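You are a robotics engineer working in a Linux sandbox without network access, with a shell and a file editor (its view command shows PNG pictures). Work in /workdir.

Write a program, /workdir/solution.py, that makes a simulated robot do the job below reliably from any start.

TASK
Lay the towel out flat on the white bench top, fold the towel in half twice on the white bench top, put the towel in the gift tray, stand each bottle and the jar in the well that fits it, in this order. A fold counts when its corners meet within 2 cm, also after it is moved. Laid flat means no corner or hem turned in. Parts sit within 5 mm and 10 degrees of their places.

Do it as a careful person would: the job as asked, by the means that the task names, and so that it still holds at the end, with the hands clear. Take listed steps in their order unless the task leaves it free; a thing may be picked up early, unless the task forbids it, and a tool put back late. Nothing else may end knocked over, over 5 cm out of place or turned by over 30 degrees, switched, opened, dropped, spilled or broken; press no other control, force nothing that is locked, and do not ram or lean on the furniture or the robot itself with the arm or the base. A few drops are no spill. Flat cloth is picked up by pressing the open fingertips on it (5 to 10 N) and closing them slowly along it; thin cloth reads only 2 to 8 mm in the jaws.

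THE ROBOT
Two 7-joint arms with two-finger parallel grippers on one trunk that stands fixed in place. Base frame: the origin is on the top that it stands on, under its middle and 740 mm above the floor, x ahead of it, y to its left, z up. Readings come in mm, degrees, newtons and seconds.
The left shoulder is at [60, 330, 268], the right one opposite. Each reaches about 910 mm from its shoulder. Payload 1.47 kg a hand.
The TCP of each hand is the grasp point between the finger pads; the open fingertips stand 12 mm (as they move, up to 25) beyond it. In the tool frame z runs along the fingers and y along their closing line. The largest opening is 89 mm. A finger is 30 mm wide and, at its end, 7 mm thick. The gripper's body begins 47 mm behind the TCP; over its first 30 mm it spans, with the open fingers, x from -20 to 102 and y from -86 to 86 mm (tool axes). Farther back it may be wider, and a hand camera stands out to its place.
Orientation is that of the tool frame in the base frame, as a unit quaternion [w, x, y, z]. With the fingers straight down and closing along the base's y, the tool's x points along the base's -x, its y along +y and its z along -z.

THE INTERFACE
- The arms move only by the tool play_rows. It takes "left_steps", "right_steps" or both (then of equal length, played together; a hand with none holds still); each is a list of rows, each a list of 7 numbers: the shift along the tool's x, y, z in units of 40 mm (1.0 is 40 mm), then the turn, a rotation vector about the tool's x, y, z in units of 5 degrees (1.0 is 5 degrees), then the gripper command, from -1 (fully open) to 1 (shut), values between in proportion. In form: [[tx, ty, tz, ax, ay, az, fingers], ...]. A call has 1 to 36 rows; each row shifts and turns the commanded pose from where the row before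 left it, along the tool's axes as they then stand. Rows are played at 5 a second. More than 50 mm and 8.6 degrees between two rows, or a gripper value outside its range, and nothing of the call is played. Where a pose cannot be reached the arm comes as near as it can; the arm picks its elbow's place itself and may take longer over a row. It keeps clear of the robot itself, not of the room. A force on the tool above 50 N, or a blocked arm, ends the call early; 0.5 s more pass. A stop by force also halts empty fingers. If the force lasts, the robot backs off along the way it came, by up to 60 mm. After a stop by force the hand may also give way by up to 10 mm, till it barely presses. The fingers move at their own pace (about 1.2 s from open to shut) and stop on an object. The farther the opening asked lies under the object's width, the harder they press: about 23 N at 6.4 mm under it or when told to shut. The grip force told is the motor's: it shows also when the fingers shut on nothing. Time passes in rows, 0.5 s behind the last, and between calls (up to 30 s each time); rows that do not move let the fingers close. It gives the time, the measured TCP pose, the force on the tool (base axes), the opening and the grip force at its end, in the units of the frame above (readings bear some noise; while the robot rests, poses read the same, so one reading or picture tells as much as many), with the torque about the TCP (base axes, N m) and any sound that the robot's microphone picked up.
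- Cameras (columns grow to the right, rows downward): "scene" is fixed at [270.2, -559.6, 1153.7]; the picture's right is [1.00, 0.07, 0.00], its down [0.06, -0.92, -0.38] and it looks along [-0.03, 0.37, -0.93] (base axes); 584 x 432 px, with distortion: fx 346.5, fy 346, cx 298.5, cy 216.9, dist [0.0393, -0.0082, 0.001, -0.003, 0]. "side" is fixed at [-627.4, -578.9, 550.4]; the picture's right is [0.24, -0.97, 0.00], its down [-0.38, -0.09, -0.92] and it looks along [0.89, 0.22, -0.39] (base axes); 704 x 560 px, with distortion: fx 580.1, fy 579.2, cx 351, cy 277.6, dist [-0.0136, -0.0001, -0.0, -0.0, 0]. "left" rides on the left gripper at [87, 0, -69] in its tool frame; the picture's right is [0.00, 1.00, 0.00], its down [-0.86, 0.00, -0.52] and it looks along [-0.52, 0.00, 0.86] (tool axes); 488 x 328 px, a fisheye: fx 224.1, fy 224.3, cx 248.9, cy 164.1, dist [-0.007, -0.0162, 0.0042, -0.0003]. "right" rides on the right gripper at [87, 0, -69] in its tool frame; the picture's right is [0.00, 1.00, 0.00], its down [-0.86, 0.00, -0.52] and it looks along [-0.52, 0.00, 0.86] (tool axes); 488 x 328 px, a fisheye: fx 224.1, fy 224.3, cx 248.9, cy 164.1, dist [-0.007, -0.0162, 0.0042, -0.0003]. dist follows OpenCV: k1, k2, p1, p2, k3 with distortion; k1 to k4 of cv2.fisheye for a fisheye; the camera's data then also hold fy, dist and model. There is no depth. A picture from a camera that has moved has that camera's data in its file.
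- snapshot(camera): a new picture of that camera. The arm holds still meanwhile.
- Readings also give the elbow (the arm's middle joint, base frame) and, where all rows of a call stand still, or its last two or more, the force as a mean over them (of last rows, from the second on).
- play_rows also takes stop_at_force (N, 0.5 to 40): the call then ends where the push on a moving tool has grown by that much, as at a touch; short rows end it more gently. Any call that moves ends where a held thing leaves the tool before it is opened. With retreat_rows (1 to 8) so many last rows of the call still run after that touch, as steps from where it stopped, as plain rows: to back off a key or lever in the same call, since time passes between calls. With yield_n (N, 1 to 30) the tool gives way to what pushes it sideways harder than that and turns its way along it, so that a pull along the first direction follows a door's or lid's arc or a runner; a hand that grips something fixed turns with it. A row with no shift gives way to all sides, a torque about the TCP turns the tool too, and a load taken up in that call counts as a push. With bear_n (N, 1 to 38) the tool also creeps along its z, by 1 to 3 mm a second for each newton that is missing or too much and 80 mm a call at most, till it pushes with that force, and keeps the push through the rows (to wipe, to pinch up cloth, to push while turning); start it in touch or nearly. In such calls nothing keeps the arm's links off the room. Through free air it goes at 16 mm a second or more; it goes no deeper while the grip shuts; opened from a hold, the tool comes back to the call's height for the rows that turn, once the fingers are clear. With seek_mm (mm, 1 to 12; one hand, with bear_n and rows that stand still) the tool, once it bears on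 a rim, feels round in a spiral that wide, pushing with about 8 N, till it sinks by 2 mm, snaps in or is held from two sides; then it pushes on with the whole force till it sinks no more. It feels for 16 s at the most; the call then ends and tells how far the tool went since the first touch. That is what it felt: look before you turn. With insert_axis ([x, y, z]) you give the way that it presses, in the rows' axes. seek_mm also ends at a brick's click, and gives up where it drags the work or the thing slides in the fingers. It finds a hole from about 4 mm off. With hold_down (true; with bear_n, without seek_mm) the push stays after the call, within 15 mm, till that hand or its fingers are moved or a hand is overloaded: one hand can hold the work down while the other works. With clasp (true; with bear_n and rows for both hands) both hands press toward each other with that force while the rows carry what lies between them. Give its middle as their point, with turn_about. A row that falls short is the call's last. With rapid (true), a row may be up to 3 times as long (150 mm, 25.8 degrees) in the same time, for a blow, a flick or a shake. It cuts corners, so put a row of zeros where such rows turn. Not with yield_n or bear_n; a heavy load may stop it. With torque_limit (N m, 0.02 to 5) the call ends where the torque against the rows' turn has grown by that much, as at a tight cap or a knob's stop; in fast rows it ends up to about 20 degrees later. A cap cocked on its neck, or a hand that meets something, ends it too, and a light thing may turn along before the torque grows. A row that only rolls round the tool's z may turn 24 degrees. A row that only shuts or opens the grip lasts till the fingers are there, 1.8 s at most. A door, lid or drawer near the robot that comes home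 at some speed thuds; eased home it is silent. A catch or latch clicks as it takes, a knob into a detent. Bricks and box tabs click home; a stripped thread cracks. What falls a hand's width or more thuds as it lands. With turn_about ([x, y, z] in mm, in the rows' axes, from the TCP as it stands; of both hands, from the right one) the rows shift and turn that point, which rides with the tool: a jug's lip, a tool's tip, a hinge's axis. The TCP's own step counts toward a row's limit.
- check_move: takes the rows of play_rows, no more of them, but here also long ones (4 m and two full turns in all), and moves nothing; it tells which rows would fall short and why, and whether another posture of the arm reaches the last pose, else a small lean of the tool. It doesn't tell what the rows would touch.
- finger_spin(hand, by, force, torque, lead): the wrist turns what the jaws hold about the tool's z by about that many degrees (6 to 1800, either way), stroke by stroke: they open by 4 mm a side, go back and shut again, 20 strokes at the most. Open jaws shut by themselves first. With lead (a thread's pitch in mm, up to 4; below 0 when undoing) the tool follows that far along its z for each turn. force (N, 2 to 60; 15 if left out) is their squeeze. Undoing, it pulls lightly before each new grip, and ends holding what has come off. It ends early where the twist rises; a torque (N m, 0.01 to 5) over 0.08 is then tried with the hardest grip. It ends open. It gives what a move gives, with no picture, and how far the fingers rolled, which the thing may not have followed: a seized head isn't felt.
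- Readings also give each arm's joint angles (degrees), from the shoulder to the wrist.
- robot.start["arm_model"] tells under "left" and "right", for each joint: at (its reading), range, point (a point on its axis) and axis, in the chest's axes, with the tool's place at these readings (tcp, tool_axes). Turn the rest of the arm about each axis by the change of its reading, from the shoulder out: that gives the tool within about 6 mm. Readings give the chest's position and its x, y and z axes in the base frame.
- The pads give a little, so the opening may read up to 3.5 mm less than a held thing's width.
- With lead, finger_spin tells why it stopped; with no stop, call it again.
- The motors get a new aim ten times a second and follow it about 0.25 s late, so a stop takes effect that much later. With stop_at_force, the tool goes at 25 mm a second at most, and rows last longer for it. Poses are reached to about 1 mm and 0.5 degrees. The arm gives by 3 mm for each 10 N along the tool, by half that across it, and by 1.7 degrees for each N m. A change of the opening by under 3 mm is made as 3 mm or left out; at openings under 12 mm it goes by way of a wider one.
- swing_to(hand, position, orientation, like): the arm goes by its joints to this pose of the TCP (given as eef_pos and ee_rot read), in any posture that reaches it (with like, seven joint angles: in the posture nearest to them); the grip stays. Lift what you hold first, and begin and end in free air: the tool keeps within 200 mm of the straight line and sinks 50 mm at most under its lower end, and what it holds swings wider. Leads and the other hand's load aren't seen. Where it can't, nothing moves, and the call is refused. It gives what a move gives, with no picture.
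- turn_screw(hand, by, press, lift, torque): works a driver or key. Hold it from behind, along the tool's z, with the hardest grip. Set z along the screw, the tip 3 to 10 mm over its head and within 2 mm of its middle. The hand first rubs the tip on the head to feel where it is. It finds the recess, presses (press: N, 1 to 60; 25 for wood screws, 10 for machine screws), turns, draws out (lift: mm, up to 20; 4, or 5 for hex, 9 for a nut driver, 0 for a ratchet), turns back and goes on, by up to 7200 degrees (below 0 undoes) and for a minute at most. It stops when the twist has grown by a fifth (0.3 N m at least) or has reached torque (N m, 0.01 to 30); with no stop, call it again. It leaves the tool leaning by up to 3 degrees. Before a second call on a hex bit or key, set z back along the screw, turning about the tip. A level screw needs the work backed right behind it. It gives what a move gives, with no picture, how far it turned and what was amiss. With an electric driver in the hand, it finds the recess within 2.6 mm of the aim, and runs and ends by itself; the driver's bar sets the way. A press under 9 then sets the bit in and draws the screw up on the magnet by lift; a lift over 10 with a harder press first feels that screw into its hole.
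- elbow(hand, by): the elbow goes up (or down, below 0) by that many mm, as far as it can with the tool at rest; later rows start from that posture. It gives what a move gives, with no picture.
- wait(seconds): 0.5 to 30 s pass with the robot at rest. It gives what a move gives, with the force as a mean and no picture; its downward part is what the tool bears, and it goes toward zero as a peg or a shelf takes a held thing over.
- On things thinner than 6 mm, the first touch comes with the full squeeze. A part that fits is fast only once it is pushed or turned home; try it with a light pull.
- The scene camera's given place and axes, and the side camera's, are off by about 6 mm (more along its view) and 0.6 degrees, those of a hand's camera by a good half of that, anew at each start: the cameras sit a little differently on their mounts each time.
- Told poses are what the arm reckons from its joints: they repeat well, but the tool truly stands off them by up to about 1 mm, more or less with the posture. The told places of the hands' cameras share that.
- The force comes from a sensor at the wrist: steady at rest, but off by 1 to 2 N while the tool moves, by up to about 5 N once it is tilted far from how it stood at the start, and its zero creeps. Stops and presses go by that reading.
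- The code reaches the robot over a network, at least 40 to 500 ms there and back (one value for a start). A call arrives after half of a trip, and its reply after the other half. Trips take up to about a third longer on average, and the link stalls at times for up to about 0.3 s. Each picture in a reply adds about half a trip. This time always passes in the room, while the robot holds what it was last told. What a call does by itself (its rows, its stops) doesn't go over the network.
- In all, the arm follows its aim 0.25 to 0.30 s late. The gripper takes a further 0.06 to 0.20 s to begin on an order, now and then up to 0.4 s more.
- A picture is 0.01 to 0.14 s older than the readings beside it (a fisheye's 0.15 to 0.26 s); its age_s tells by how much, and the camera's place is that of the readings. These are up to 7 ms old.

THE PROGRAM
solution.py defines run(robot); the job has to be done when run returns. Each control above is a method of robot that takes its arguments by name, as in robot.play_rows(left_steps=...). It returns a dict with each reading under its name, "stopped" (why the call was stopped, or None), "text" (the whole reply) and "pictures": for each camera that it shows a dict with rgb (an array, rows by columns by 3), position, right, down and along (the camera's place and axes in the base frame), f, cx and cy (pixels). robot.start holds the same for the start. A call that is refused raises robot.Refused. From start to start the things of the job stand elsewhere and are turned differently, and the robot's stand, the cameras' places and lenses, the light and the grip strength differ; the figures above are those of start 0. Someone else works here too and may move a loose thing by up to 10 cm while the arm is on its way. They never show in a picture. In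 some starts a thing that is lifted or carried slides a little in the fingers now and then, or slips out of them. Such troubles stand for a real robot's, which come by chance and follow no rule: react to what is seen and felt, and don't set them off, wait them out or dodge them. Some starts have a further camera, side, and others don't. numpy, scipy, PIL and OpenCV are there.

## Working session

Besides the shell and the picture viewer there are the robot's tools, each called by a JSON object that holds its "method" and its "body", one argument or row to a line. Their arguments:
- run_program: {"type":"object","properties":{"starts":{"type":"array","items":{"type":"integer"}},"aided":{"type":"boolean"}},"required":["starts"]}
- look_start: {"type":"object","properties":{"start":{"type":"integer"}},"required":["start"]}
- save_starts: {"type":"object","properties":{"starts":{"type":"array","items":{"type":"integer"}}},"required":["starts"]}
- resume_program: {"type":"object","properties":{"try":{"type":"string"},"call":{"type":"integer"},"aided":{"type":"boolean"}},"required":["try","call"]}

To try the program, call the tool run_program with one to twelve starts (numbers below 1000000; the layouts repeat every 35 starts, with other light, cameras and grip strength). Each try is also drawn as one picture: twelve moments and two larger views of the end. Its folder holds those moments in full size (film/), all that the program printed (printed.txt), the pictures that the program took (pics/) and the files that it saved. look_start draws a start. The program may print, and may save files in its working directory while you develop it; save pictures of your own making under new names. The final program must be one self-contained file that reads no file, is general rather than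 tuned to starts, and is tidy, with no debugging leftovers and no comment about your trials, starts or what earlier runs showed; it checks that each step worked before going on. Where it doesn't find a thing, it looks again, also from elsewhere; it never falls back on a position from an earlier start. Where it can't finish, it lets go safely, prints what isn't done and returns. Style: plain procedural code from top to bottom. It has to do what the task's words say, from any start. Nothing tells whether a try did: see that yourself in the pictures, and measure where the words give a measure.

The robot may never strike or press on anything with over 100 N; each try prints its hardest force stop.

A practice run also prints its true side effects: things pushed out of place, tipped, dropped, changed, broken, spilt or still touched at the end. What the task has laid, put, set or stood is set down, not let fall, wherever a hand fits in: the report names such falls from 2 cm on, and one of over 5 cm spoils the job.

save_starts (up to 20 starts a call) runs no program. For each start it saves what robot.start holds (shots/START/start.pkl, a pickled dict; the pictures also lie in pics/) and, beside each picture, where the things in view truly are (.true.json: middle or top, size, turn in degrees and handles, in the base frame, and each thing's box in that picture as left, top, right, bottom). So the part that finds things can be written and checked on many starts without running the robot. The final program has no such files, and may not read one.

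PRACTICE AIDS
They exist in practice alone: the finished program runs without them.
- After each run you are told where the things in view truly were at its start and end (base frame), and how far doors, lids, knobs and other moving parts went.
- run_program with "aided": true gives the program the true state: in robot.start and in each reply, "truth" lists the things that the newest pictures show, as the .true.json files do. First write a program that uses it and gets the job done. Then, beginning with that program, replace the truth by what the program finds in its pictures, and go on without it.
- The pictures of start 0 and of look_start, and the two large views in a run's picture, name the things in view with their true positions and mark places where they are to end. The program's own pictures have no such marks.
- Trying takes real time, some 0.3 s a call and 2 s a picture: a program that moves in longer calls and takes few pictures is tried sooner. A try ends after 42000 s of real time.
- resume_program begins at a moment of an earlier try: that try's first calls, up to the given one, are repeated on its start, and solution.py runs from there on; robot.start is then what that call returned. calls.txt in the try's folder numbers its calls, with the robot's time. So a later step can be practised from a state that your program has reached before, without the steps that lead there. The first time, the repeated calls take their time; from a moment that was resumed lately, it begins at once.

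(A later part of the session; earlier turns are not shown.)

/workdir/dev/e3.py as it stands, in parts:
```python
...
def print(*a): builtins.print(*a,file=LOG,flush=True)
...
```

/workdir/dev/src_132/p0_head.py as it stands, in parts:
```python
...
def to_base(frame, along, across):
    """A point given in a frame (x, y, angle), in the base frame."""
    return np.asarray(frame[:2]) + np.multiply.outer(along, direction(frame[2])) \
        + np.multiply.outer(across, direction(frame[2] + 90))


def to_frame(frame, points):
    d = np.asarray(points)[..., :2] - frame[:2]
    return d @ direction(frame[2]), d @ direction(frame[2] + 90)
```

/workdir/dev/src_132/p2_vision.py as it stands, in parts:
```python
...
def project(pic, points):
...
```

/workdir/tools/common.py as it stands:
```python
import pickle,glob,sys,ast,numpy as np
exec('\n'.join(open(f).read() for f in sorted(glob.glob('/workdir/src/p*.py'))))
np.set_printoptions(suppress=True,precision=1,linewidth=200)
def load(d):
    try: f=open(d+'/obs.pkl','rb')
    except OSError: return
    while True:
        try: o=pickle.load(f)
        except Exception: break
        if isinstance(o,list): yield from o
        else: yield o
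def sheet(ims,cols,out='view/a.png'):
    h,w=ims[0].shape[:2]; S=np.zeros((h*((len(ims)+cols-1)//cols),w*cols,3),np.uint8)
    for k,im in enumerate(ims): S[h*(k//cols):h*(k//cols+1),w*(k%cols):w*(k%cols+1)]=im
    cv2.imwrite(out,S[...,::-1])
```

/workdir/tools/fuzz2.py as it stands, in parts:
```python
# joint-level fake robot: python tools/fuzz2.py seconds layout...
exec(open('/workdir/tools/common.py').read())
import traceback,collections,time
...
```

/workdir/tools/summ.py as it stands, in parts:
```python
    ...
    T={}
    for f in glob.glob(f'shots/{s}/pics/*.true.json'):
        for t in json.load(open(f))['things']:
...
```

{"method": "run_program", "body": {
  "starts": [594,569,572,573,574,575,576,577,578,579,580,581]
}}

```text
start 594: the program ran to its end; ended at 1097 s after 476 calls; force stops 0; side effects: none; picture: runs/132_start594/film.png
truly, at the start (base frame, mm): towel middle [137.0, 114.0, 20.0], its own corners [[198.0, 91.0, 3.0], [144.0, 203.0, 4.0], [-9.0, 67.0, 3.0], [240.0, 44.0, 23.0]], 27% lying open; white bench top top [262.0, -92.0, 0.0], turned -45.0 degrees; tray top [515.0, -334.0, 5.0], turned -45.0 degrees; round conditioner bottle middle [623.0, -504.0, 44.0], turned 139.0 degrees; small shampoo bottle middle [737.0, -365.0, 51.0], turned -10.0 degrees; small mask jar middle [381.0, -573.0, 23.0], turned -168.0 degrees; gift tray middle [537.0, -311.0, 13.0], turned -45.0 degrees
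truly, at the end (base frame, mm): towel middle [524.0, -341.0, 17.0], its own corners [[542.0, -231.0, 28.0], [549.0, -221.0, 19.0], [553.0, -224.0, 14.0], [551.0, -218.0, 8.0]], 26% lying open; white bench top top [262.0, -92.0, 0.0], turned -45.0 degrees; tray top [524.0, -342.0, 5.0], turned -44.0 degrees; round conditioner bottle middle [599.0, -173.0, 49.0], turned 109.0 degrees; small shampoo bottle middle [641.0, -215.0, 56.0], turned -45.0 degrees; small mask jar middle [691.0, -263.0, 28.0], turned -151.0 degrees

start 569: the program ran to its end; ended at 783 s after 346 calls; force stops 0; side effects: none; picture: runs/132_start569/film.png
truly, at the start (base frame, mm): towel middle [199.0, 30.0, 19.0], its own corners [[236.0, -47.0, 3.0], [250.0, 94.0, 3.0], [53.0, 80.0, 4.0], [234.0, -90.0, 17.0]], 29% lying open; white bench top top [332.0, -163.0, 0.0], turned -45.0 degrees; tray top [585.0, -405.0, 5.0], turned -45.0 degrees; round conditioner bottle middle [701.0, -589.0, 44.0], turned -147.0 degrees; small shampoo bottle middle [752.0, -510.0, 51.0], turned -60.0 degrees; small mask jar middle [515.0, -670.0, 23.0], turned 40.0 degrees; gift tray middle [608.0, -382.0, 13.0], turned -45.0 degrees
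truly, at the end (base frame, mm): towel middle [584.0, -405.0, 17.0], its own corners [[612.0, -289.0, 21.0], [602.0, -298.0, 27.0], [609.0, -284.0, 8.0], [609.0, -286.0, 15.0]], 26% lying open; white bench top top [332.0, -163.0, 0.0], turned -45.0 degrees; tray top [586.0, -405.0, 5.0], turned -45.0 degrees; round conditioner bottle middle [660.0, -238.0, 49.0], turned 169.0 degrees; small shampoo bottle middle [704.0, -278.0, 56.0], turned -46.0 degrees; small mask jar middle [752.0, -327.0, 28.0], turned 175.0 degrees

start 572: the program ran to its end; ended at 476 s after 218 calls; force stops 0; side effects: none; picture: runs/132_start572/film.png
truly, at the start (base frame, mm): towel middle [368.0, 357.0, 21.0], its own corners [[393.0, 301.0, 3.0], [444.0, 408.0, 5.0], [223.0, 407.0, 3.0], [402.0, 242.0, 22.0]], 30% lying open; white bench top top [320.0, 150.0, 0.0], turned -90.0 degrees; tray top [328.0, -200.0, 5.0], turned -90.0 degrees; round conditioner bottle middle [333.0, -428.0, 44.0], turned 117.0 degrees; small shampoo bottle middle [507.0, -384.0, 51.0], turned 97.0 degrees; small mask jar middle [419.0, -396.0, 23.0], turned 87.0 degrees; gift tray middle [360.0, -200.0, 13.0], turned -90.0 degrees
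truly, at the end (base frame, mm): towel middle [328.0, -201.0, 16.0], its own corners [[416.0, -137.0, 28.0], [431.0, -133.0, 18.0], [426.0, -133.0, 14.0], [431.0, -129.0, 9.0]], 26% lying open; white bench top top [320.0, 150.0, 0.0], turned -90.0 degrees; tray top [328.0, -201.0, 5.0], turned -90.0 degrees; round conditioner bottle middle [500.0, -135.0, 49.0], turned 42.0 degrees; small shampoo bottle middle [501.0, -194.0, 56.0], turned 89.0 degrees; small mask jar middle [500.0, -264.0, 28.0], turned 101.0 degrees

start 573: the program ran to its end; ended at 1644 s after 631 calls; force stops 0; side effects: none; picture: runs/132_start573/film.png
truly, at the start (base frame, mm): towel middle [316.0, 502.0, 22.0], its own corners [[312.0, 445.0, 3.0], [397.0, 529.0, 3.0], [220.0, 607.0, 3.0], [284.0, 377.0, 14.0]], 30% lying open; white bench top top [320.0, 200.0, 0.0], turned -90.0 degrees; tray top [328.0, -150.0, 5.0], turned -90.0 degrees; round conditioner bottle middle [383.0, -334.0, 44.0], turned 79.0 degrees; small shampoo bottle middle [461.0, -300.0, 51.0], turned -140.0 degrees; small mask jar middle [310.0, -337.0, 23.0], turned 162.0 degrees; gift tray middle [360.0, -150.0, 13.0], turned -90.0 degrees
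truly, at the end (base frame, mm): towel middle [328.0, -152.0, 18.0], its own corners [[429.0, -87.0, 14.0], [429.0, -84.0, 8.0], [423.0, -88.0, 29.0], [430.0, -86.0, 26.0]], 26% lying open; white bench top top [320.0, 200.0, 0.0], turned -90.0 degrees; tray top [328.0, -150.0, 5.0], turned -90.0 degrees; round conditioner bottle middle [501.0, -84.0, 49.0], turned 84.0 degrees; small shampoo bottle middle [501.0, -145.0, 56.0], turned -91.0 degrees; small mask jar middle [500.0, -214.0, 28.0], turned -133.0 degrees

start 574: the program ran to its end; ended at 477 s after 239 calls; force stops 0; side effects: none; picture: runs/132_start574/film.png
truly, at the start (base frame, mm): towel middle [343.0, 210.0, 21.0], its own corners [[333.0, 139.0, 3.0], [432.0, 218.0, 3.0], [242.0, 334.0, 3.0], [309.0, 98.0, 23.0]], 31% lying open; white bench top top [320.0, -50.0, 0.0], turned -90.0 degrees; tray top [328.0, -400.0, 5.0], turned -90.0 degrees; round conditioner bottle middle [67.0, -482.0, 44.0], turned 81.0 degrees; small shampoo bottle middle [397.0, -570.0, 51.0], turned 144.0 degrees; small mask jar middle [233.0, -616.0, 23.0], turned 25.0 degrees; gift tray middle [360.0, -400.0, 13.0], turned -90.0 degrees
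truly, at the end (base frame, mm): towel middle [328.0, -398.0, 16.0], its own corners [[431.0, -330.0, 8.0], [431.0, -333.0, 13.0], [431.0, -333.0, 19.0], [419.0, -336.0, 33.0]], 26% lying open; white bench top top [320.0, -50.0, 0.0], turned -90.0 degrees; tray top [329.0, -398.0, 5.0], turned -90.0 degrees; round conditioner bottle middle [502.0, -332.0, 49.0], turned 82.0 degrees; small shampoo bottle middle [503.0, -392.0, 56.0], turned 90.0 degrees; small mask jar middle [501.0, -461.0, 28.0], turned -6.0 degrees; gift tray middle [361.0, -398.0, 13.0], turned -90.0 degrees

start 575: the program ran to its end; ended at 462 s after 221 calls; force stops 0; side effects: none; picture: runs/132_start575/film.png
truly, at the start (base frame, mm): towel middle [396.0, 338.0, 21.0], its own corners [[415.0, 271.0, 3.0], [475.0, 381.0, 3.0], [272.0, 423.0, 3.0], [407.0, 219.0, 23.0]], 30% lying open; white bench top top [320.0, 100.0, 0.0], turned -90.0 degrees; tray top [328.0, -250.0, 5.0], turned -90.0 degrees; round conditioner bottle middle [497.0, -430.0, 44.0], turned 45.0 degrees; small shampoo bottle middle [276.0, -494.0, 51.0], turned -58.0 degrees; small mask jar middle [240.0, -421.0, 23.0], turned 106.0 degrees; gift tray middle [360.0, -250.0, 13.0], turned -90.0 degrees
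truly, at the end (base frame, mm): towel middle [330.0, -251.0, 18.0], its own corners [[425.0, -190.0, 29.0], [433.0, -190.0, 25.0], [432.0, -189.0, 13.0], [427.0, -182.0, 9.0]], 25% lying open; white bench top top [320.0, 100.0, 0.0], turned -90.0 degrees; tray top [328.0, -250.0, 5.0], turned -90.0 degrees; round conditioner bottle middle [500.0, -183.0, 49.0], turned -30.0 degrees; small shampoo bottle middle [500.0, -243.0, 56.0], turned -90.0 degrees; small mask jar middle [501.0, -314.0, 28.0], turned 107.0 degrees

start 576: the program ran to its end; ended at 557 s after 228 calls; force stops 0; side effects: none; picture: runs/132_start576/film.png
truly, at the start (base frame, mm): towel middle [377.0, -36.0, 20.0], its own corners [[394.0, -100.0, 3.0], [470.0, -2.0, 3.0], [277.0, 62.0, 3.0], [370.0, -157.0, 21.0]], 33% lying open; white bench top top [320.0, -250.0, 0.0], turned -90.0 degrees; tray top [328.0, -600.0, 5.0], turned -90.0 degrees; round conditioner bottle middle [473.0, -796.0, 44.0], turned 88.0 degrees; small shampoo bottle middle [266.0, -814.0, 51.0], turned 71.0 degrees; small mask jar middle [90.0, -712.0, 23.0], turned -76.0 degrees; gift tray middle [360.0, -600.0, 13.0], turned -90.0 degrees
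truly, at the end (base frame, mm): towel middle [327.0, -602.0, 17.0], its own corners [[430.0, -542.0, 24.0], [416.0, -541.0, 31.0], [429.0, -531.0, 10.0], [425.0, -536.0, 21.0]], 26% lying open; white bench top top [320.0, -250.0, 0.0], turned -90.0 degrees; tray top [328.0, -602.0, 5.0], turned -90.0 degrees; round conditioner bottle middle [500.0, -535.0, 49.0], turned 43.0 degrees; small shampoo bottle middle [501.0, -596.0, 56.0], turned 90.0 degrees; small mask jar middle [502.0, -665.0, 28.0], turned -76.0 degrees; gift tray middle [360.0, -602.0, 13.0], turned -90.0 degrees

start 577: the program ran to its end; ended at 615 s after 259 calls; force stops 0; side effects: none; picture: runs/132_start577/film.png
truly, at the start (base frame, mm): towel middle [352.0, 314.0, 20.0], its own corners [[336.0, 255.0, 3.0], [442.0, 315.0, 3.0], [275.0, 443.0, 3.0], [313.0, 202.0, 22.0]], 30% lying open; white bench top top [320.0, 150.0, 0.0], turned -90.0 degrees; tray top [328.0, -200.0, 5.0], turned -90.0 degrees; round conditioner bottle middle [307.0, -365.0, 44.0], turned 56.0 degrees; small shampoo bottle middle [336.0, -447.0, 51.0], turned 92.0 degrees; small mask jar middle [216.0, -411.0, 23.0], turned -122.0 degrees; gift tray middle [360.0, -200.0, 13.0], turned -90.0 degrees
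truly, at the end (base frame, mm): towel middle [327.0, -201.0, 18.0], its own corners [[430.0, -137.0, 14.0], [431.0, -134.0, 8.0], [416.0, -142.0, 27.0], [429.0, -137.0, 27.0]], 26% lying open; white bench top top [320.0, 150.0, 0.0], turned -90.0 degrees; tray top [328.0, -200.0, 5.0], turned -90.0 degrees; round conditioner bottle middle [500.0, -134.0, 49.0], turned 85.0 degrees; small shampoo bottle middle [501.0, -195.0, 56.0], turned 88.0 degrees; small mask jar middle [500.0, -265.0, 28.0], turned -153.0 degrees

start 578: the program ran to its end; ended at 564 s after 274 calls; force stops 0; side effects: none; picture: runs/132_start578/film.png
truly, at the start (base frame, mm): towel middle [321.0, -37.0, 22.0], its own corners [[316.0, -106.0, 3.0], [412.0, -27.0, 4.0], [231.0, 84.0, 3.0], [283.0, -158.0, 18.0]], 30% lying open; white bench top top [320.0, -250.0, 0.0], turned -90.0 degrees; tray top [328.0, -600.0, 5.0], turned -90.0 degrees; round conditioner bottle middle [378.0, -819.0, 44.0], turned -2.0 degrees; small shampoo bottle middle [271.0, -837.0, 51.0], turned -91.0 degrees; small mask jar middle [181.0, -782.0, 23.0], turned 159.0 degrees
truly, at the end (base frame, mm): towel middle [328.0, -601.0, 16.0], its own corners [[421.0, -540.0, 30.0], [425.0, -535.0, 20.0], [429.0, -532.0, 14.0], [429.0, -525.0, 8.0]], 26% lying open; white bench top top [320.0, -250.0, 0.0], turned -90.0 degrees; tray top [328.0, -602.0, 5.0], turned -90.0 degrees; round conditioner bottle middle [501.0, -536.0, 49.0], turned -47.0 degrees; small shampoo bottle middle [501.0, -596.0, 56.0], turned -90.0 degrees; small mask jar middle [500.0, -665.0, 28.0], turned 27.0 degrees; gift tray middle [360.0, -602.0, 13.0], turned -90.0 degrees

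start 579: the program ran to its end; ended at 801 s after 369 calls; force stops 0; side effects: none; picture: runs/132_start579/film.png
truly, at the start (base frame, mm): towel middle [273.0, 413.0, 20.0], its own corners [[292.0, 345.0, 3.0], [353.0, 453.0, 4.0], [109.0, 484.0, 4.0], [290.0, 306.0, 27.0]], 33% lying open; white bench top top [320.0, 150.0, 0.0], turned -90.0 degrees; tray top [328.0, -200.0, 5.0], turned -90.0 degrees; round conditioner bottle middle [399.0, -403.0, 44.0], turned 40.0 degrees; small shampoo bottle middle [288.0, -354.0, 51.0], turned -13.0 degrees; small mask jar middle [179.0, -388.0, 23.0], turned -160.0 degrees
truly, at the end (base frame, mm): towel middle [328.0, -203.0, 17.0], its own corners [[428.0, -134.0, 13.0], [426.0, -129.0, 8.0], [424.0, -141.0, 26.0], [430.0, -135.0, 23.0]], 26% lying open; white bench top top [320.0, 150.0, 0.0], turned -90.0 degrees; tray top [328.0, -204.0, 5.0], turned -89.0 degrees; round conditioner bottle middle [500.0, -136.0, 49.0], turned -35.0 degrees; small shampoo bottle middle [500.0, -197.0, 56.0], turned -89.0 degrees; small mask jar middle [500.0, -267.0, 28.0], turned -175.0 degrees

start 580: the program ran to its end; ended at 804 s after 349 calls; force stops 0; side effects: none; picture: runs/132_start580/film.png
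truly, at the start (base frame, mm): towel middle [364.0, 165.0, 21.0], its own corners [[330.0, 96.0, 3.0], [453.0, 175.0, 3.0], [300.0, 272.0, 3.0], [333.0, 47.0, 26.0]], 27% lying open; white bench top top [320.0, -50.0, 0.0], turned -90.0 degrees; tray top [328.0, -400.0, 5.0], turned -90.0 degrees; round conditioner bottle middle [527.0, -576.0, 44.0], turned -106.0 degrees; small shampoo bottle middle [126.0, -589.0, 51.0], turned 117.0 degrees; small mask jar middle [317.0, -627.0, 23.0], turned 176.0 degrees
truly, at the end (base frame, mm): towel middle [328.0, -400.0, 16.0], its own corners [[432.0, -335.0, 14.0], [434.0, -332.0, 9.0], [424.0, -342.0, 28.0], [432.0, -337.0, 26.0]], 26% lying open; white bench top top [320.0, -50.0, 0.0], turned -90.0 degrees; tray top [328.0, -401.0, 5.0], turned -90.0 degrees; round conditioner bottle middle [501.0, -335.0, 49.0], turned -166.0 degrees; small shampoo bottle middle [501.0, -394.0, 56.0], turned 90.0 degrees; small mask jar middle [501.0, -464.0, 28.0], turned 131.0 degrees; gift tray middle [360.0, -401.0, 13.0], turned -90.0 degrees

start 581: the program ran to its end; ended at 1090 s after 420 calls; force stops 3, the hardest at 76 N; side effects: none; picture: runs/132_start581/film.png
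truly, at the start (base frame, mm): towel middle [179.0, 54.0, 20.0], its own corners [[190.0, -4.0, 3.0], [268.0, 86.0, 4.0], [72.0, 144.0, 3.0], [147.0, -74.0, 6.0]], 31% lying open; white bench top top [220.0, -150.0, 0.0], turned -90.0 degrees; tray top [228.0, -500.0, 5.0], turned -90.0 degrees; round conditioner bottle middle [352.0, -741.0, 44.0], turned 94.0 degrees; small shampoo bottle middle [8.0, -563.0, 51.0], turned 13.0 degrees; small mask jar middle [274.0, -709.0, 23.0], turned -32.0 degrees
truly, at the end (base frame, mm): towel middle [228.0, -499.0, 16.0], its own corners [[331.0, -432.0, 13.0], [327.0, -426.0, 8.0], [328.0, -439.0, 30.0], [332.0, -435.0, 27.0]], 27% lying open; white bench top top [220.0, -150.0, 0.0], turned -90.0 degrees; tray top [228.0, -501.0, 5.0], turned -90.0 degrees; round conditioner bottle middle [400.0, -435.0, 49.0], turned 64.0 degrees; small shampoo bottle middle [401.0, -494.0, 56.0], turned 92.0 degrees; small mask jar middle [400.0, -565.0, 28.0], turned -63.0 degrees; gift tray middle [260.0, -501.0, 13.0], turned -90.0 degrees
```

View /workdir/runs/132_start581/film.png

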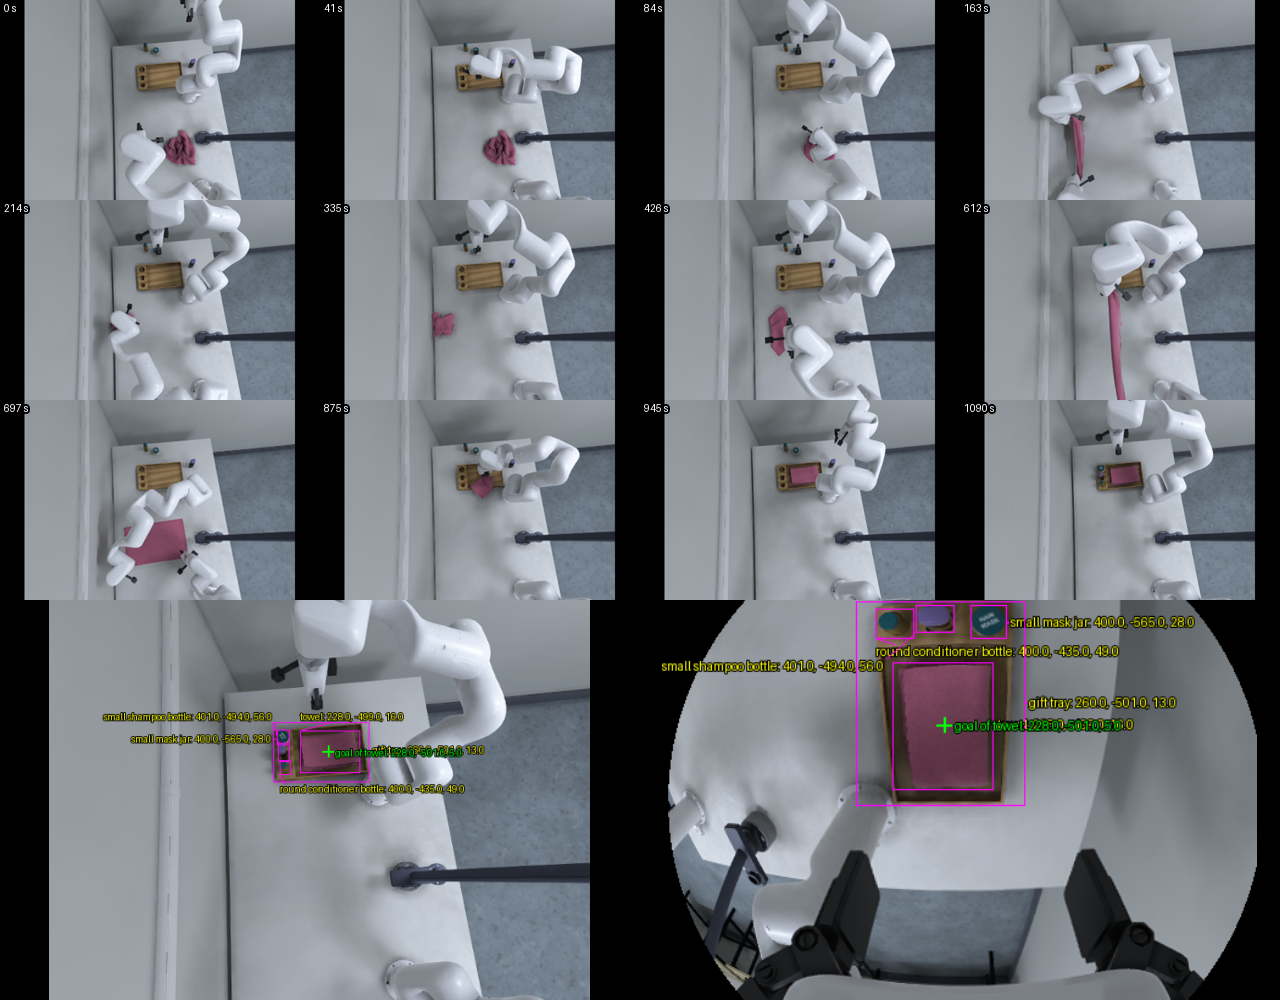

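```bash
cd /workdir; awk '{printf "%s:%.0f%s ", $1,$2,($4=="play_rows"?"":substr($4,1,2))} END{print ""}' runs/132_start581/calls.txt | fold -w 240; python3 tools/pics.py runs/132_start581 22 9999 7 200 290 2>&1 | cut -c1-120
```

```text
1:0sn 2:4 3:6 4:8 5:8sn 6:14 7:15sn 8:17sw 9:20 10:20sn 11:23 12:23sn 13:27 14:27sn 15:31 16:31sn 17:32 18:35sw 19:38 20:38sn 21:41 22:41sn 23:42sn 24:47 25:47sn 26:49sw 27:56 28:57 29:58 30:68 31:69 32:72 33:73 34:73sn 35:76 36:76sn 37:79s
w 38:83 39:84 40:86 41:96 42:98 43:102 44:105 45:111 46:114 47:116 48:120 49:120sn 50:127 51:128 52:129 53:139 54:140 55:144 56:145wa 57:147 58:149wa 59:154 60:155 61:163 62:166 63:176 64:178 65:180 66:186 67:186sn 68:190 69:190sn 70:192sw 
71:195sw 72:200 73:201 74:203 75:209 76:210 77:213 78:214 79:214sn 80:220 81:220sn 82:224 83:224sn 84:230 85:231 86:232 87:243 88:244 89:250 90:253 91:259 92:263 93:265 94:268 95:268sn 96:270sw 97:273sw 98:280 99:281 100:282 101:297 102:298
 103:302 104:304wa 105:306 106:307wa 107:312 108:314 109:321 110:324 111:326 112:328 113:329 114:334 115:335sn 116:339 117:339sn 118:341sw 119:347 120:348 121:349 122:360 123:361 124:365 125:368 126:371 127:377 128:379 129:381 130:381sn 131
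:385 132:385sn 133:387sw 134:392 135:393 136:394 137:404 138:405 139:410 140:413 141:419 142:422 143:423 144:426 145:426sn 146:433 147:435 148:436 149:446 150:448 151:451 152:452wa 153:454 154:455wa 155:460 156:461 157:462 158:465 159:476 1
60:478 161:480 162:486 163:486sn 164:490 165:491sn 166:496 167:498 168:499 169:505 170:506 171:511 172:514 173:520 174:524 175:525 176:528 177:528sn 178:535 179:536 180:537 181:548 182:549 183:552 184:554wa 185:556 186:557wa 187:560 188:562
 189:568 190:573 191:575 192:580 193:580sn 194:586 195:587 196:588 197:599 198:600 199:603 200:604wa 201:610 202:612wa 203:616 204:620 205:622 206:624 207:626 208:626sn 209:631 210:631sn 211:634 212:637 213:640 214:642 215:644 216:645 217:6
56 218:658 219:661 220:662wa 221:664 222:665wa 223:668 224:670 225:676 226:679 227:680 228:684 229:684sn 230:688 231:690 232:692el 233:694 234:695el 235:697 236:698 237:709 238:710 239:714 240:716wa 241:717 242:719wa 243:723 244:728 245:730
 246:732 247:737 248:737sn 249:739sw 250:741sw 251:747 252:748sn 253:756 254:758 255:759 256:769 257:770 258:774 259:776 260:779 261:782 262:784 263:786 264:788 265:790 266:790sn 267:793 268:794el 269:795sn 270:799 271:800 272:803 273:804 2
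74:806 275:808 276:809 277:810sn 278:812 279:814 280:829 281:833 282:833sn 283:837 284:840 285:841 286:843 287:845 288:847 289:847sn 290:852sw 291:854 292:854sn 293:858 294:860 295:861 296:868 297:872 298:875 299:876 300:882 301:884 302:886
 303:887el 304:889 305:891 306:893el 307:895 308:897 309:898el 310:898sn 311:901 312:903 313:905 314:907 315:908 316:912 317:914 318:916 319:916sn 320:919 321:921 322:922 323:925 324:927 325:930 326:930sn 327:932sw 328:935 329:935sn 330:938
 331:938sn 332:939sn 333:942 334:942sn 335:944 336:945sw 337:945sn 338:949 339:949sn 340:949sn 341:952 342:952sn 343:954 344:954sn 345:959 346:960ch 347:961 348:961sn 349:962 350:966 351:970 352:970sn 353:971 354:976 355:977sn 356:979 357:9
79sn 358:981 359:985 360:986 361:988 362:991 363:991sn 364:993 365:993sn 366:997 367:997sn 368:1000 369:1000ch 370:1002 371:1002sn 372:1003 373:1006 374:1008 375:1009sn 376:1010 377:1014 378:1014sn 379:1017 380:1017sn 381:1019 382:1022 383:
1024 384:1026 385:1029 386:1029sn 387:1031 388:1032sn 389:1035 390:1036 391:1038 392:1038sn 393:1040 394:1041ch 395:1042 396:1044el 397:1044sn 398:1047 399:1051 400:1053 401:1053sn 402:1055 403:1062 404:1062sn 405:1065 406:1065sn 407:1067 4
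08:1071 409:1073 410:1075 411:1077 412:1077sn 413:1079 414:1080sn 415:1081 416:1082sw 417:1084 418:1085sn 419:1086 420:1090 
32 False True n5 ang [95, 102, 102, 104, 94, 121, 61] area 0.306
Traceback (most recent call last):
  File "/workdir/tools/pics.py", line 27, in <module>
    print(n,bool(lies_flat(t)),t['whole'],flat_info(t))
                 ~~~~~~~~~^^^
  File "<string>", line 1218, in lies_flat
  File "<string>", line 1210, in off_the_rim
KeyError: 'tray'
```

```bash
cd /workdir && cat > solution.py <<'E'
def run(robot):
    print(robot.start["text"][:1100])
    for c in ("scene","left","right"): robot.snapshot(camera=c)
E
ls runs/132_start581/film
```

```text
00_0s.png
01_41s.png
02_84s.png
03_163s.png
04_214s.png
05_335s.png
06_426s.png
07_612s.png
08_697s.png
09_875s.png
10_945s.png
11_1090s.png
```

{"method": "resume_program", "body": {
  "try": "132_start581",
  "call": 59
}}

```text
start 581: the program ran to its end; ended at 155 s after 3 calls; force stops 0; side effects: gt towel is still touched; picture: runs/133_start581/film.png
truly, at the start (base frame, mm): towel middle [179.0, 54.0, 20.0], its own corners [[190.0, -4.0, 3.0], [268.0, 86.0, 4.0], [72.0, 144.0, 3.0], [147.0, -74.0, 6.0]], 31% lying open; white bench top top [220.0, -150.0, 0.0], turned -90.0 degrees; tray top [228.0, -500.0, 5.0], turned -90.0 degrees; round conditioner bottle middle [352.0, -741.0, 44.0], turned 94.0 degrees; small shampoo bottle middle [8.0, -563.0, 51.0], turned 13.0 degrees; small mask jar middle [274.0, -709.0, 23.0], turned -32.0 degrees
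truly, at the end (base frame, mm): towel middle [569.0, -60.0, 202.0], its own corners [[569.0, -109.0, 197.0], [575.0, -133.0, 3.0], [570.0, 184.0, 289.0], [536.0, -25.0, 122.0]], 17% lying open; white bench top top [220.0, -150.0, 0.0], turned -90.0 degrees; tray top [228.0, -500.0, 5.0], turned -90.0 degrees; round conditioner bottle middle [352.0, -741.0, 44.0], turned 94.0 degrees; small shampoo bottle middle [8.0, -563.0, 51.0], turned 13.0 degrees; small mask jar middle [274.0, -709.0, 23.0], turned -32.0 degrees
time: 153.8
left_eef_pos: [573.5, 184.5, 309.1]
left_ee_rot: [0.037, -0.143, 0.989, -0.013]
left_contact_force: [-13.6, -2.8, -4.4]
left_mean force: [-27.72, 6.43, -2.0]
left_torque: [0.12, -1.25, -0.05]
left_finger_gap: 2.4
left_finger_force: 22.5
left_joint angles: [128.5, -30.5, -93.7, 94.7, -32.7, 80.0, -125.7]
left_elbow: [195.0, 416.1, 519.0]
right_eef_pos: [571.8, -184.6, 308.2]
right_ee_rot: [0.028, 0.176, 0.984, 0.011]
right_contact_force: [-24.2, -2.0, -5.4]
right_mean force: [-26.81, -2.28, -4.4]
right_torque: [0.45, -2.23, -0.24]
right_finger_gap: 7.1
right_finger_force: 10.3
right_joint angles: [17.7, 7.5, -1.9, 95.5, -0.1, 73.5, -143.8]
right_elbow: [147.0, -304.0, 551.9]
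left joints allow a turn about the tool's z of: [60.0, -320.0]
right joints allow a turn about the tool's z of: [320.0, -30.0]
chest position: [-0.1, 0.1, 268.0]
chest axes: [[1.0, 0.0, 0.0004], [0.0, 1.0, 0.0], [-0.0004, 0.0, 1.0]]
```

```bash
cd /workdir && cp dev/solution_132.py solution.py; ls runs/133*/pics
```

```text
080_scene.json
080_scene.png
081_left.json
081_left.png
082_right.json
082_right.png
```

```bash
cd /workdir; cat tools/vplane.py; python3 - <<'P'
import cv2,numpy as np,glob,pickle
ims=[]
for s in range(35):
    d=pickle.load(open(f'shots/{s}/start.pkl','rb'))
    if 'side' in d['pictures']:
        im=cv2.resize(d['pictures']['side']['rgb'][...,::-1],(360,270)).copy(); cv2.putText(im,str(s),(4,16),0,0.55,(0,0,255),2); ims.append(im)
print(len(ims))
ims=ims[:16]; ims+= [ims[0]*0]*(-len(ims)%4)
cv2.imwrite('view/a.png',np.vstack([np.hstack(ims[i:i+4]) for i in range(0,len(ims),4)]))
P
```

```text
# vplane.py rundir x0 y0 heading idx... : pictures resampled on a vertical plane (grid 20 mm)
exec(open('/workdir/tools/off.py').read())
d=sys.argv[1]; x0,y0,a=map(float,sys.argv[2:5]); O=load(d+'/obs.pkl'); tiles=[]
for k in map(int,sys.argv[5:]):
    cam=O[k]['cam']; s,z=np.meshgrid(np.arange(-90,90,.5),np.arange(130,-10,-.5))
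    P=np.dstack([x0+s*np.cos(np.radians(a)),y0+s*np.sin(np.radians(a)),z]); uv=project(cam,P).astype(np.float32)
    im=cv2.remap(cam['rgb'],uv[...,0],uv[...,1],cv2.INTER_CUBIC); im=np.clip(im*1.5,0,255).astype(np.uint8)
    for v in range(0,130,20): im[int((130-v)*2),::4]=(0,255,0); cv2.putText(im,str(v),(0,int((130-v)*2)),0,.35,(0,255,0))
    for v in range(-80,90,20): im[::4,int((v+90)*2)]=(0,255,0); cv2.putText(im,str(v),(int((v+90)*2),275),0,.35,(0,255,0))
    tiles.append(im)
cv2.imwrite('/workdir/view/a.png',np.hstack(tiles)[...,::-1])
35
```

View /workdir/view/a.png

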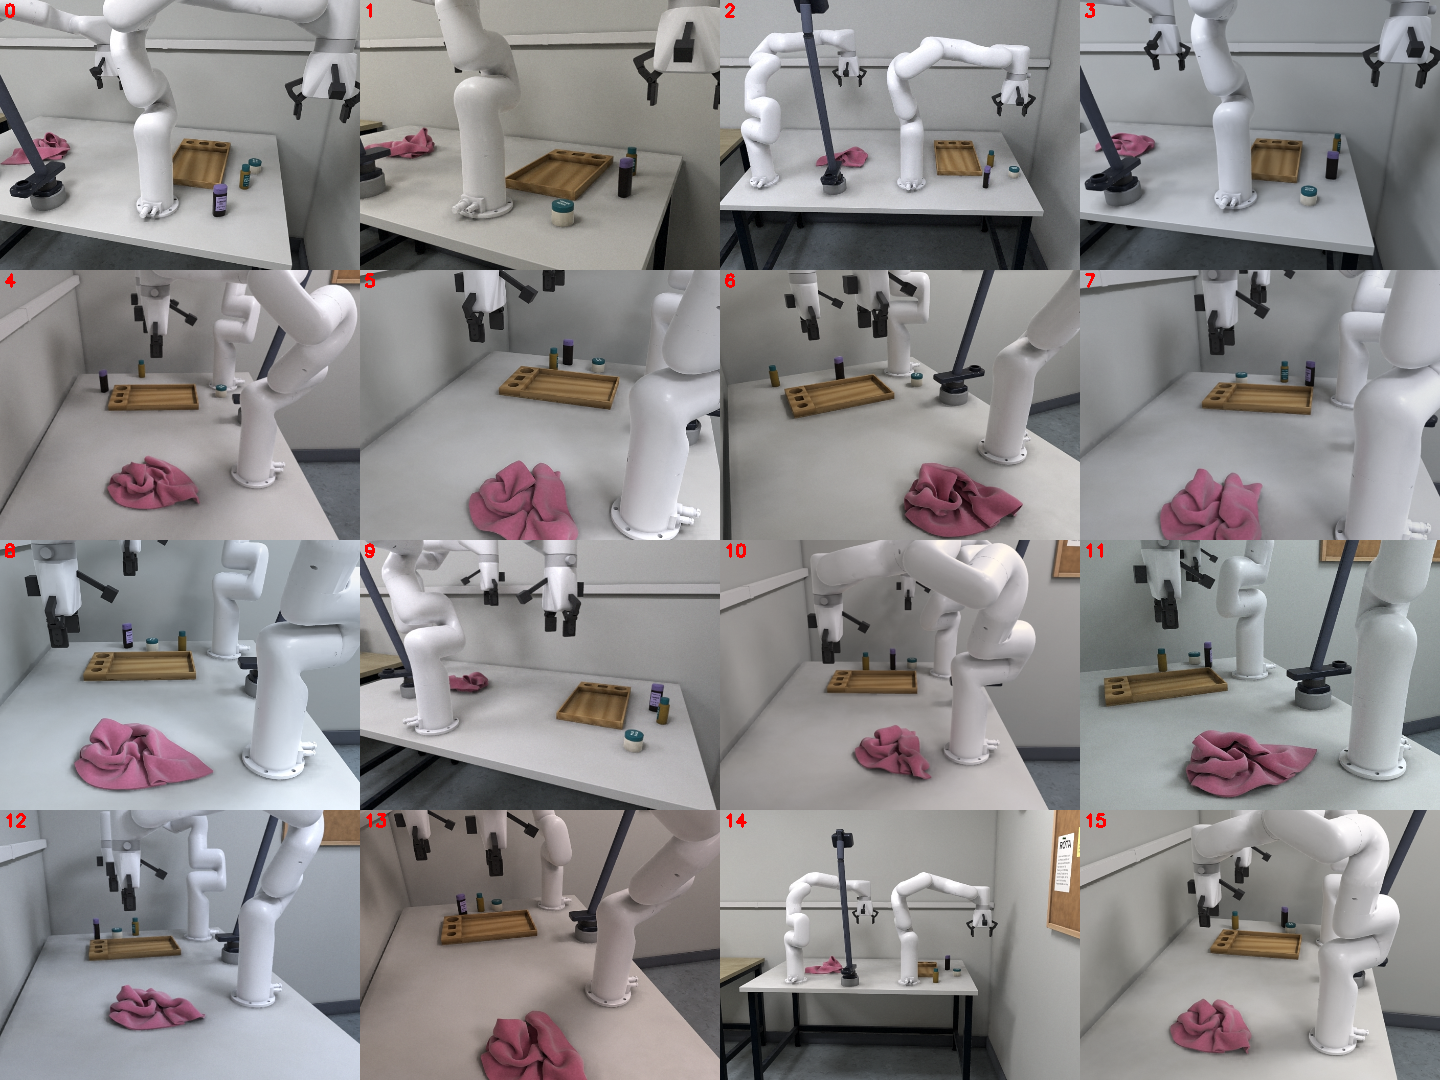

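```bash
cd /workdir && cat > tools/rail.py <<'P'
exec(open('/workdir/tools/common.py').read())
import json
al,z=np.meshgrid(np.arange(340,470,1.),np.arange(480,280,-1.))
acc={'side':[], 'scene':[]}
for s in range(35):
    d=pickle.load(open(f'shots/{s}/start.pkl','rb')); T={}
    for f in glob.glob(f'shots/{s}/pics/*.true.json'):
        for t in json.load(open(f))['things']: T[t['name']]=t
    b=T['white bench top']; B=np.array([*b['top'][:2],b['yaw']+90])
    for c in acc:
        pic=dict(d['pictures'][c]); pic.setdefault('model','plain'); pic={k:np.array(v) if isinstance(v,list) else v for k,v in pic.items()}
        if 'dist' not in pic: pic.update(dist=np.zeros(5),fy=pic['f'])
        g=np.log(pic['rgb'].astype(np.float32).sum(-1)+10); L=[]
        for ac in range(-800,700,20):
            P=np.concatenate([to_base(B,al,np.full_like(al,ac)),z[...,None]],-1)
            if ((P-pic['position'])@pic['along']).min()<100: continue
            uv=project(pic,P).astype(np.float32)
            if uv.min()<0 or uv[...,0].max()>g.shape[1]-1 or uv[...,1].max()>g.shape[0]-1: continue
            L.append(cv2.remap(g,uv[...,0],uv[...,1],cv2.INTER_LINEAR))
        if len(L)<12: continue
        L=np.array(L); m=np.hypot(np.median(np.gradient(L,axis=1),0),np.median(np.gradient(L,axis=2),0))
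        a=to_frame(B,pic['position'])[0]; acc[c].append((np.degrees(np.arctan2(pic['position'][2]-380,410-a)),s,m/m.max(),np.median(L-L.mean((1,2),keepdims=True),0)))
A=sorted(acc['side']+acc['scene'],key=lambda e:e[0]); print([(int(e[0]),e[1]) for e in A])
def show(m,t):
    im=cv2.cvtColor(cv2.resize(np.uint8(255*(m-m.min())/np.ptp(m)),None,fx=1.5,fy=1.5),cv2.COLOR_GRAY2BGR)
    for v in range(300,480,20): im[int((480-v)*1.5),::6]=(0,255,0); cv2.putText(im,str(v),(0,int((480-v)*1.5)),0,.33,(255,255,0))
    for v in range(360,470,20): im[::6,int((v-340)*1.5)]=(0,255,0); cv2.putText(im,str(v),(int((v-340)*1.5)-10,296),0,.33,(255,255,0))
    cv2.putText(im,t,(100,12),0,.4,(255,0,0)); return im
sheet([show(sum(e[2] for e in A),'all')]+[show(A[k][3],'%d deg #%d'%A[k][:2]) for k in np.linspace(0,len(A)-1,13).astype(int)],7)
P
python3 tools/rail.py
```

```text
[(-1, 16), (0, 1), (0, 33), (1, 9), (1, 34), (2, 21), (3, 18), (4, 3), (4, 14), (7, 0), (7, 23), (10, 26), (14, 2), (24, 10), (24, 12), (26, 15), (34, 17), (36, 4), (49, 14), (54, 33), (56, 32), (59, 0), (60, 13), (60, 2), (62, 7), (63, 29), (64, 26), (65, 23), (68, 18), (69, 20), (70, 6), (75, 30), (75, 24), (76, 4), (80, 11)]
```

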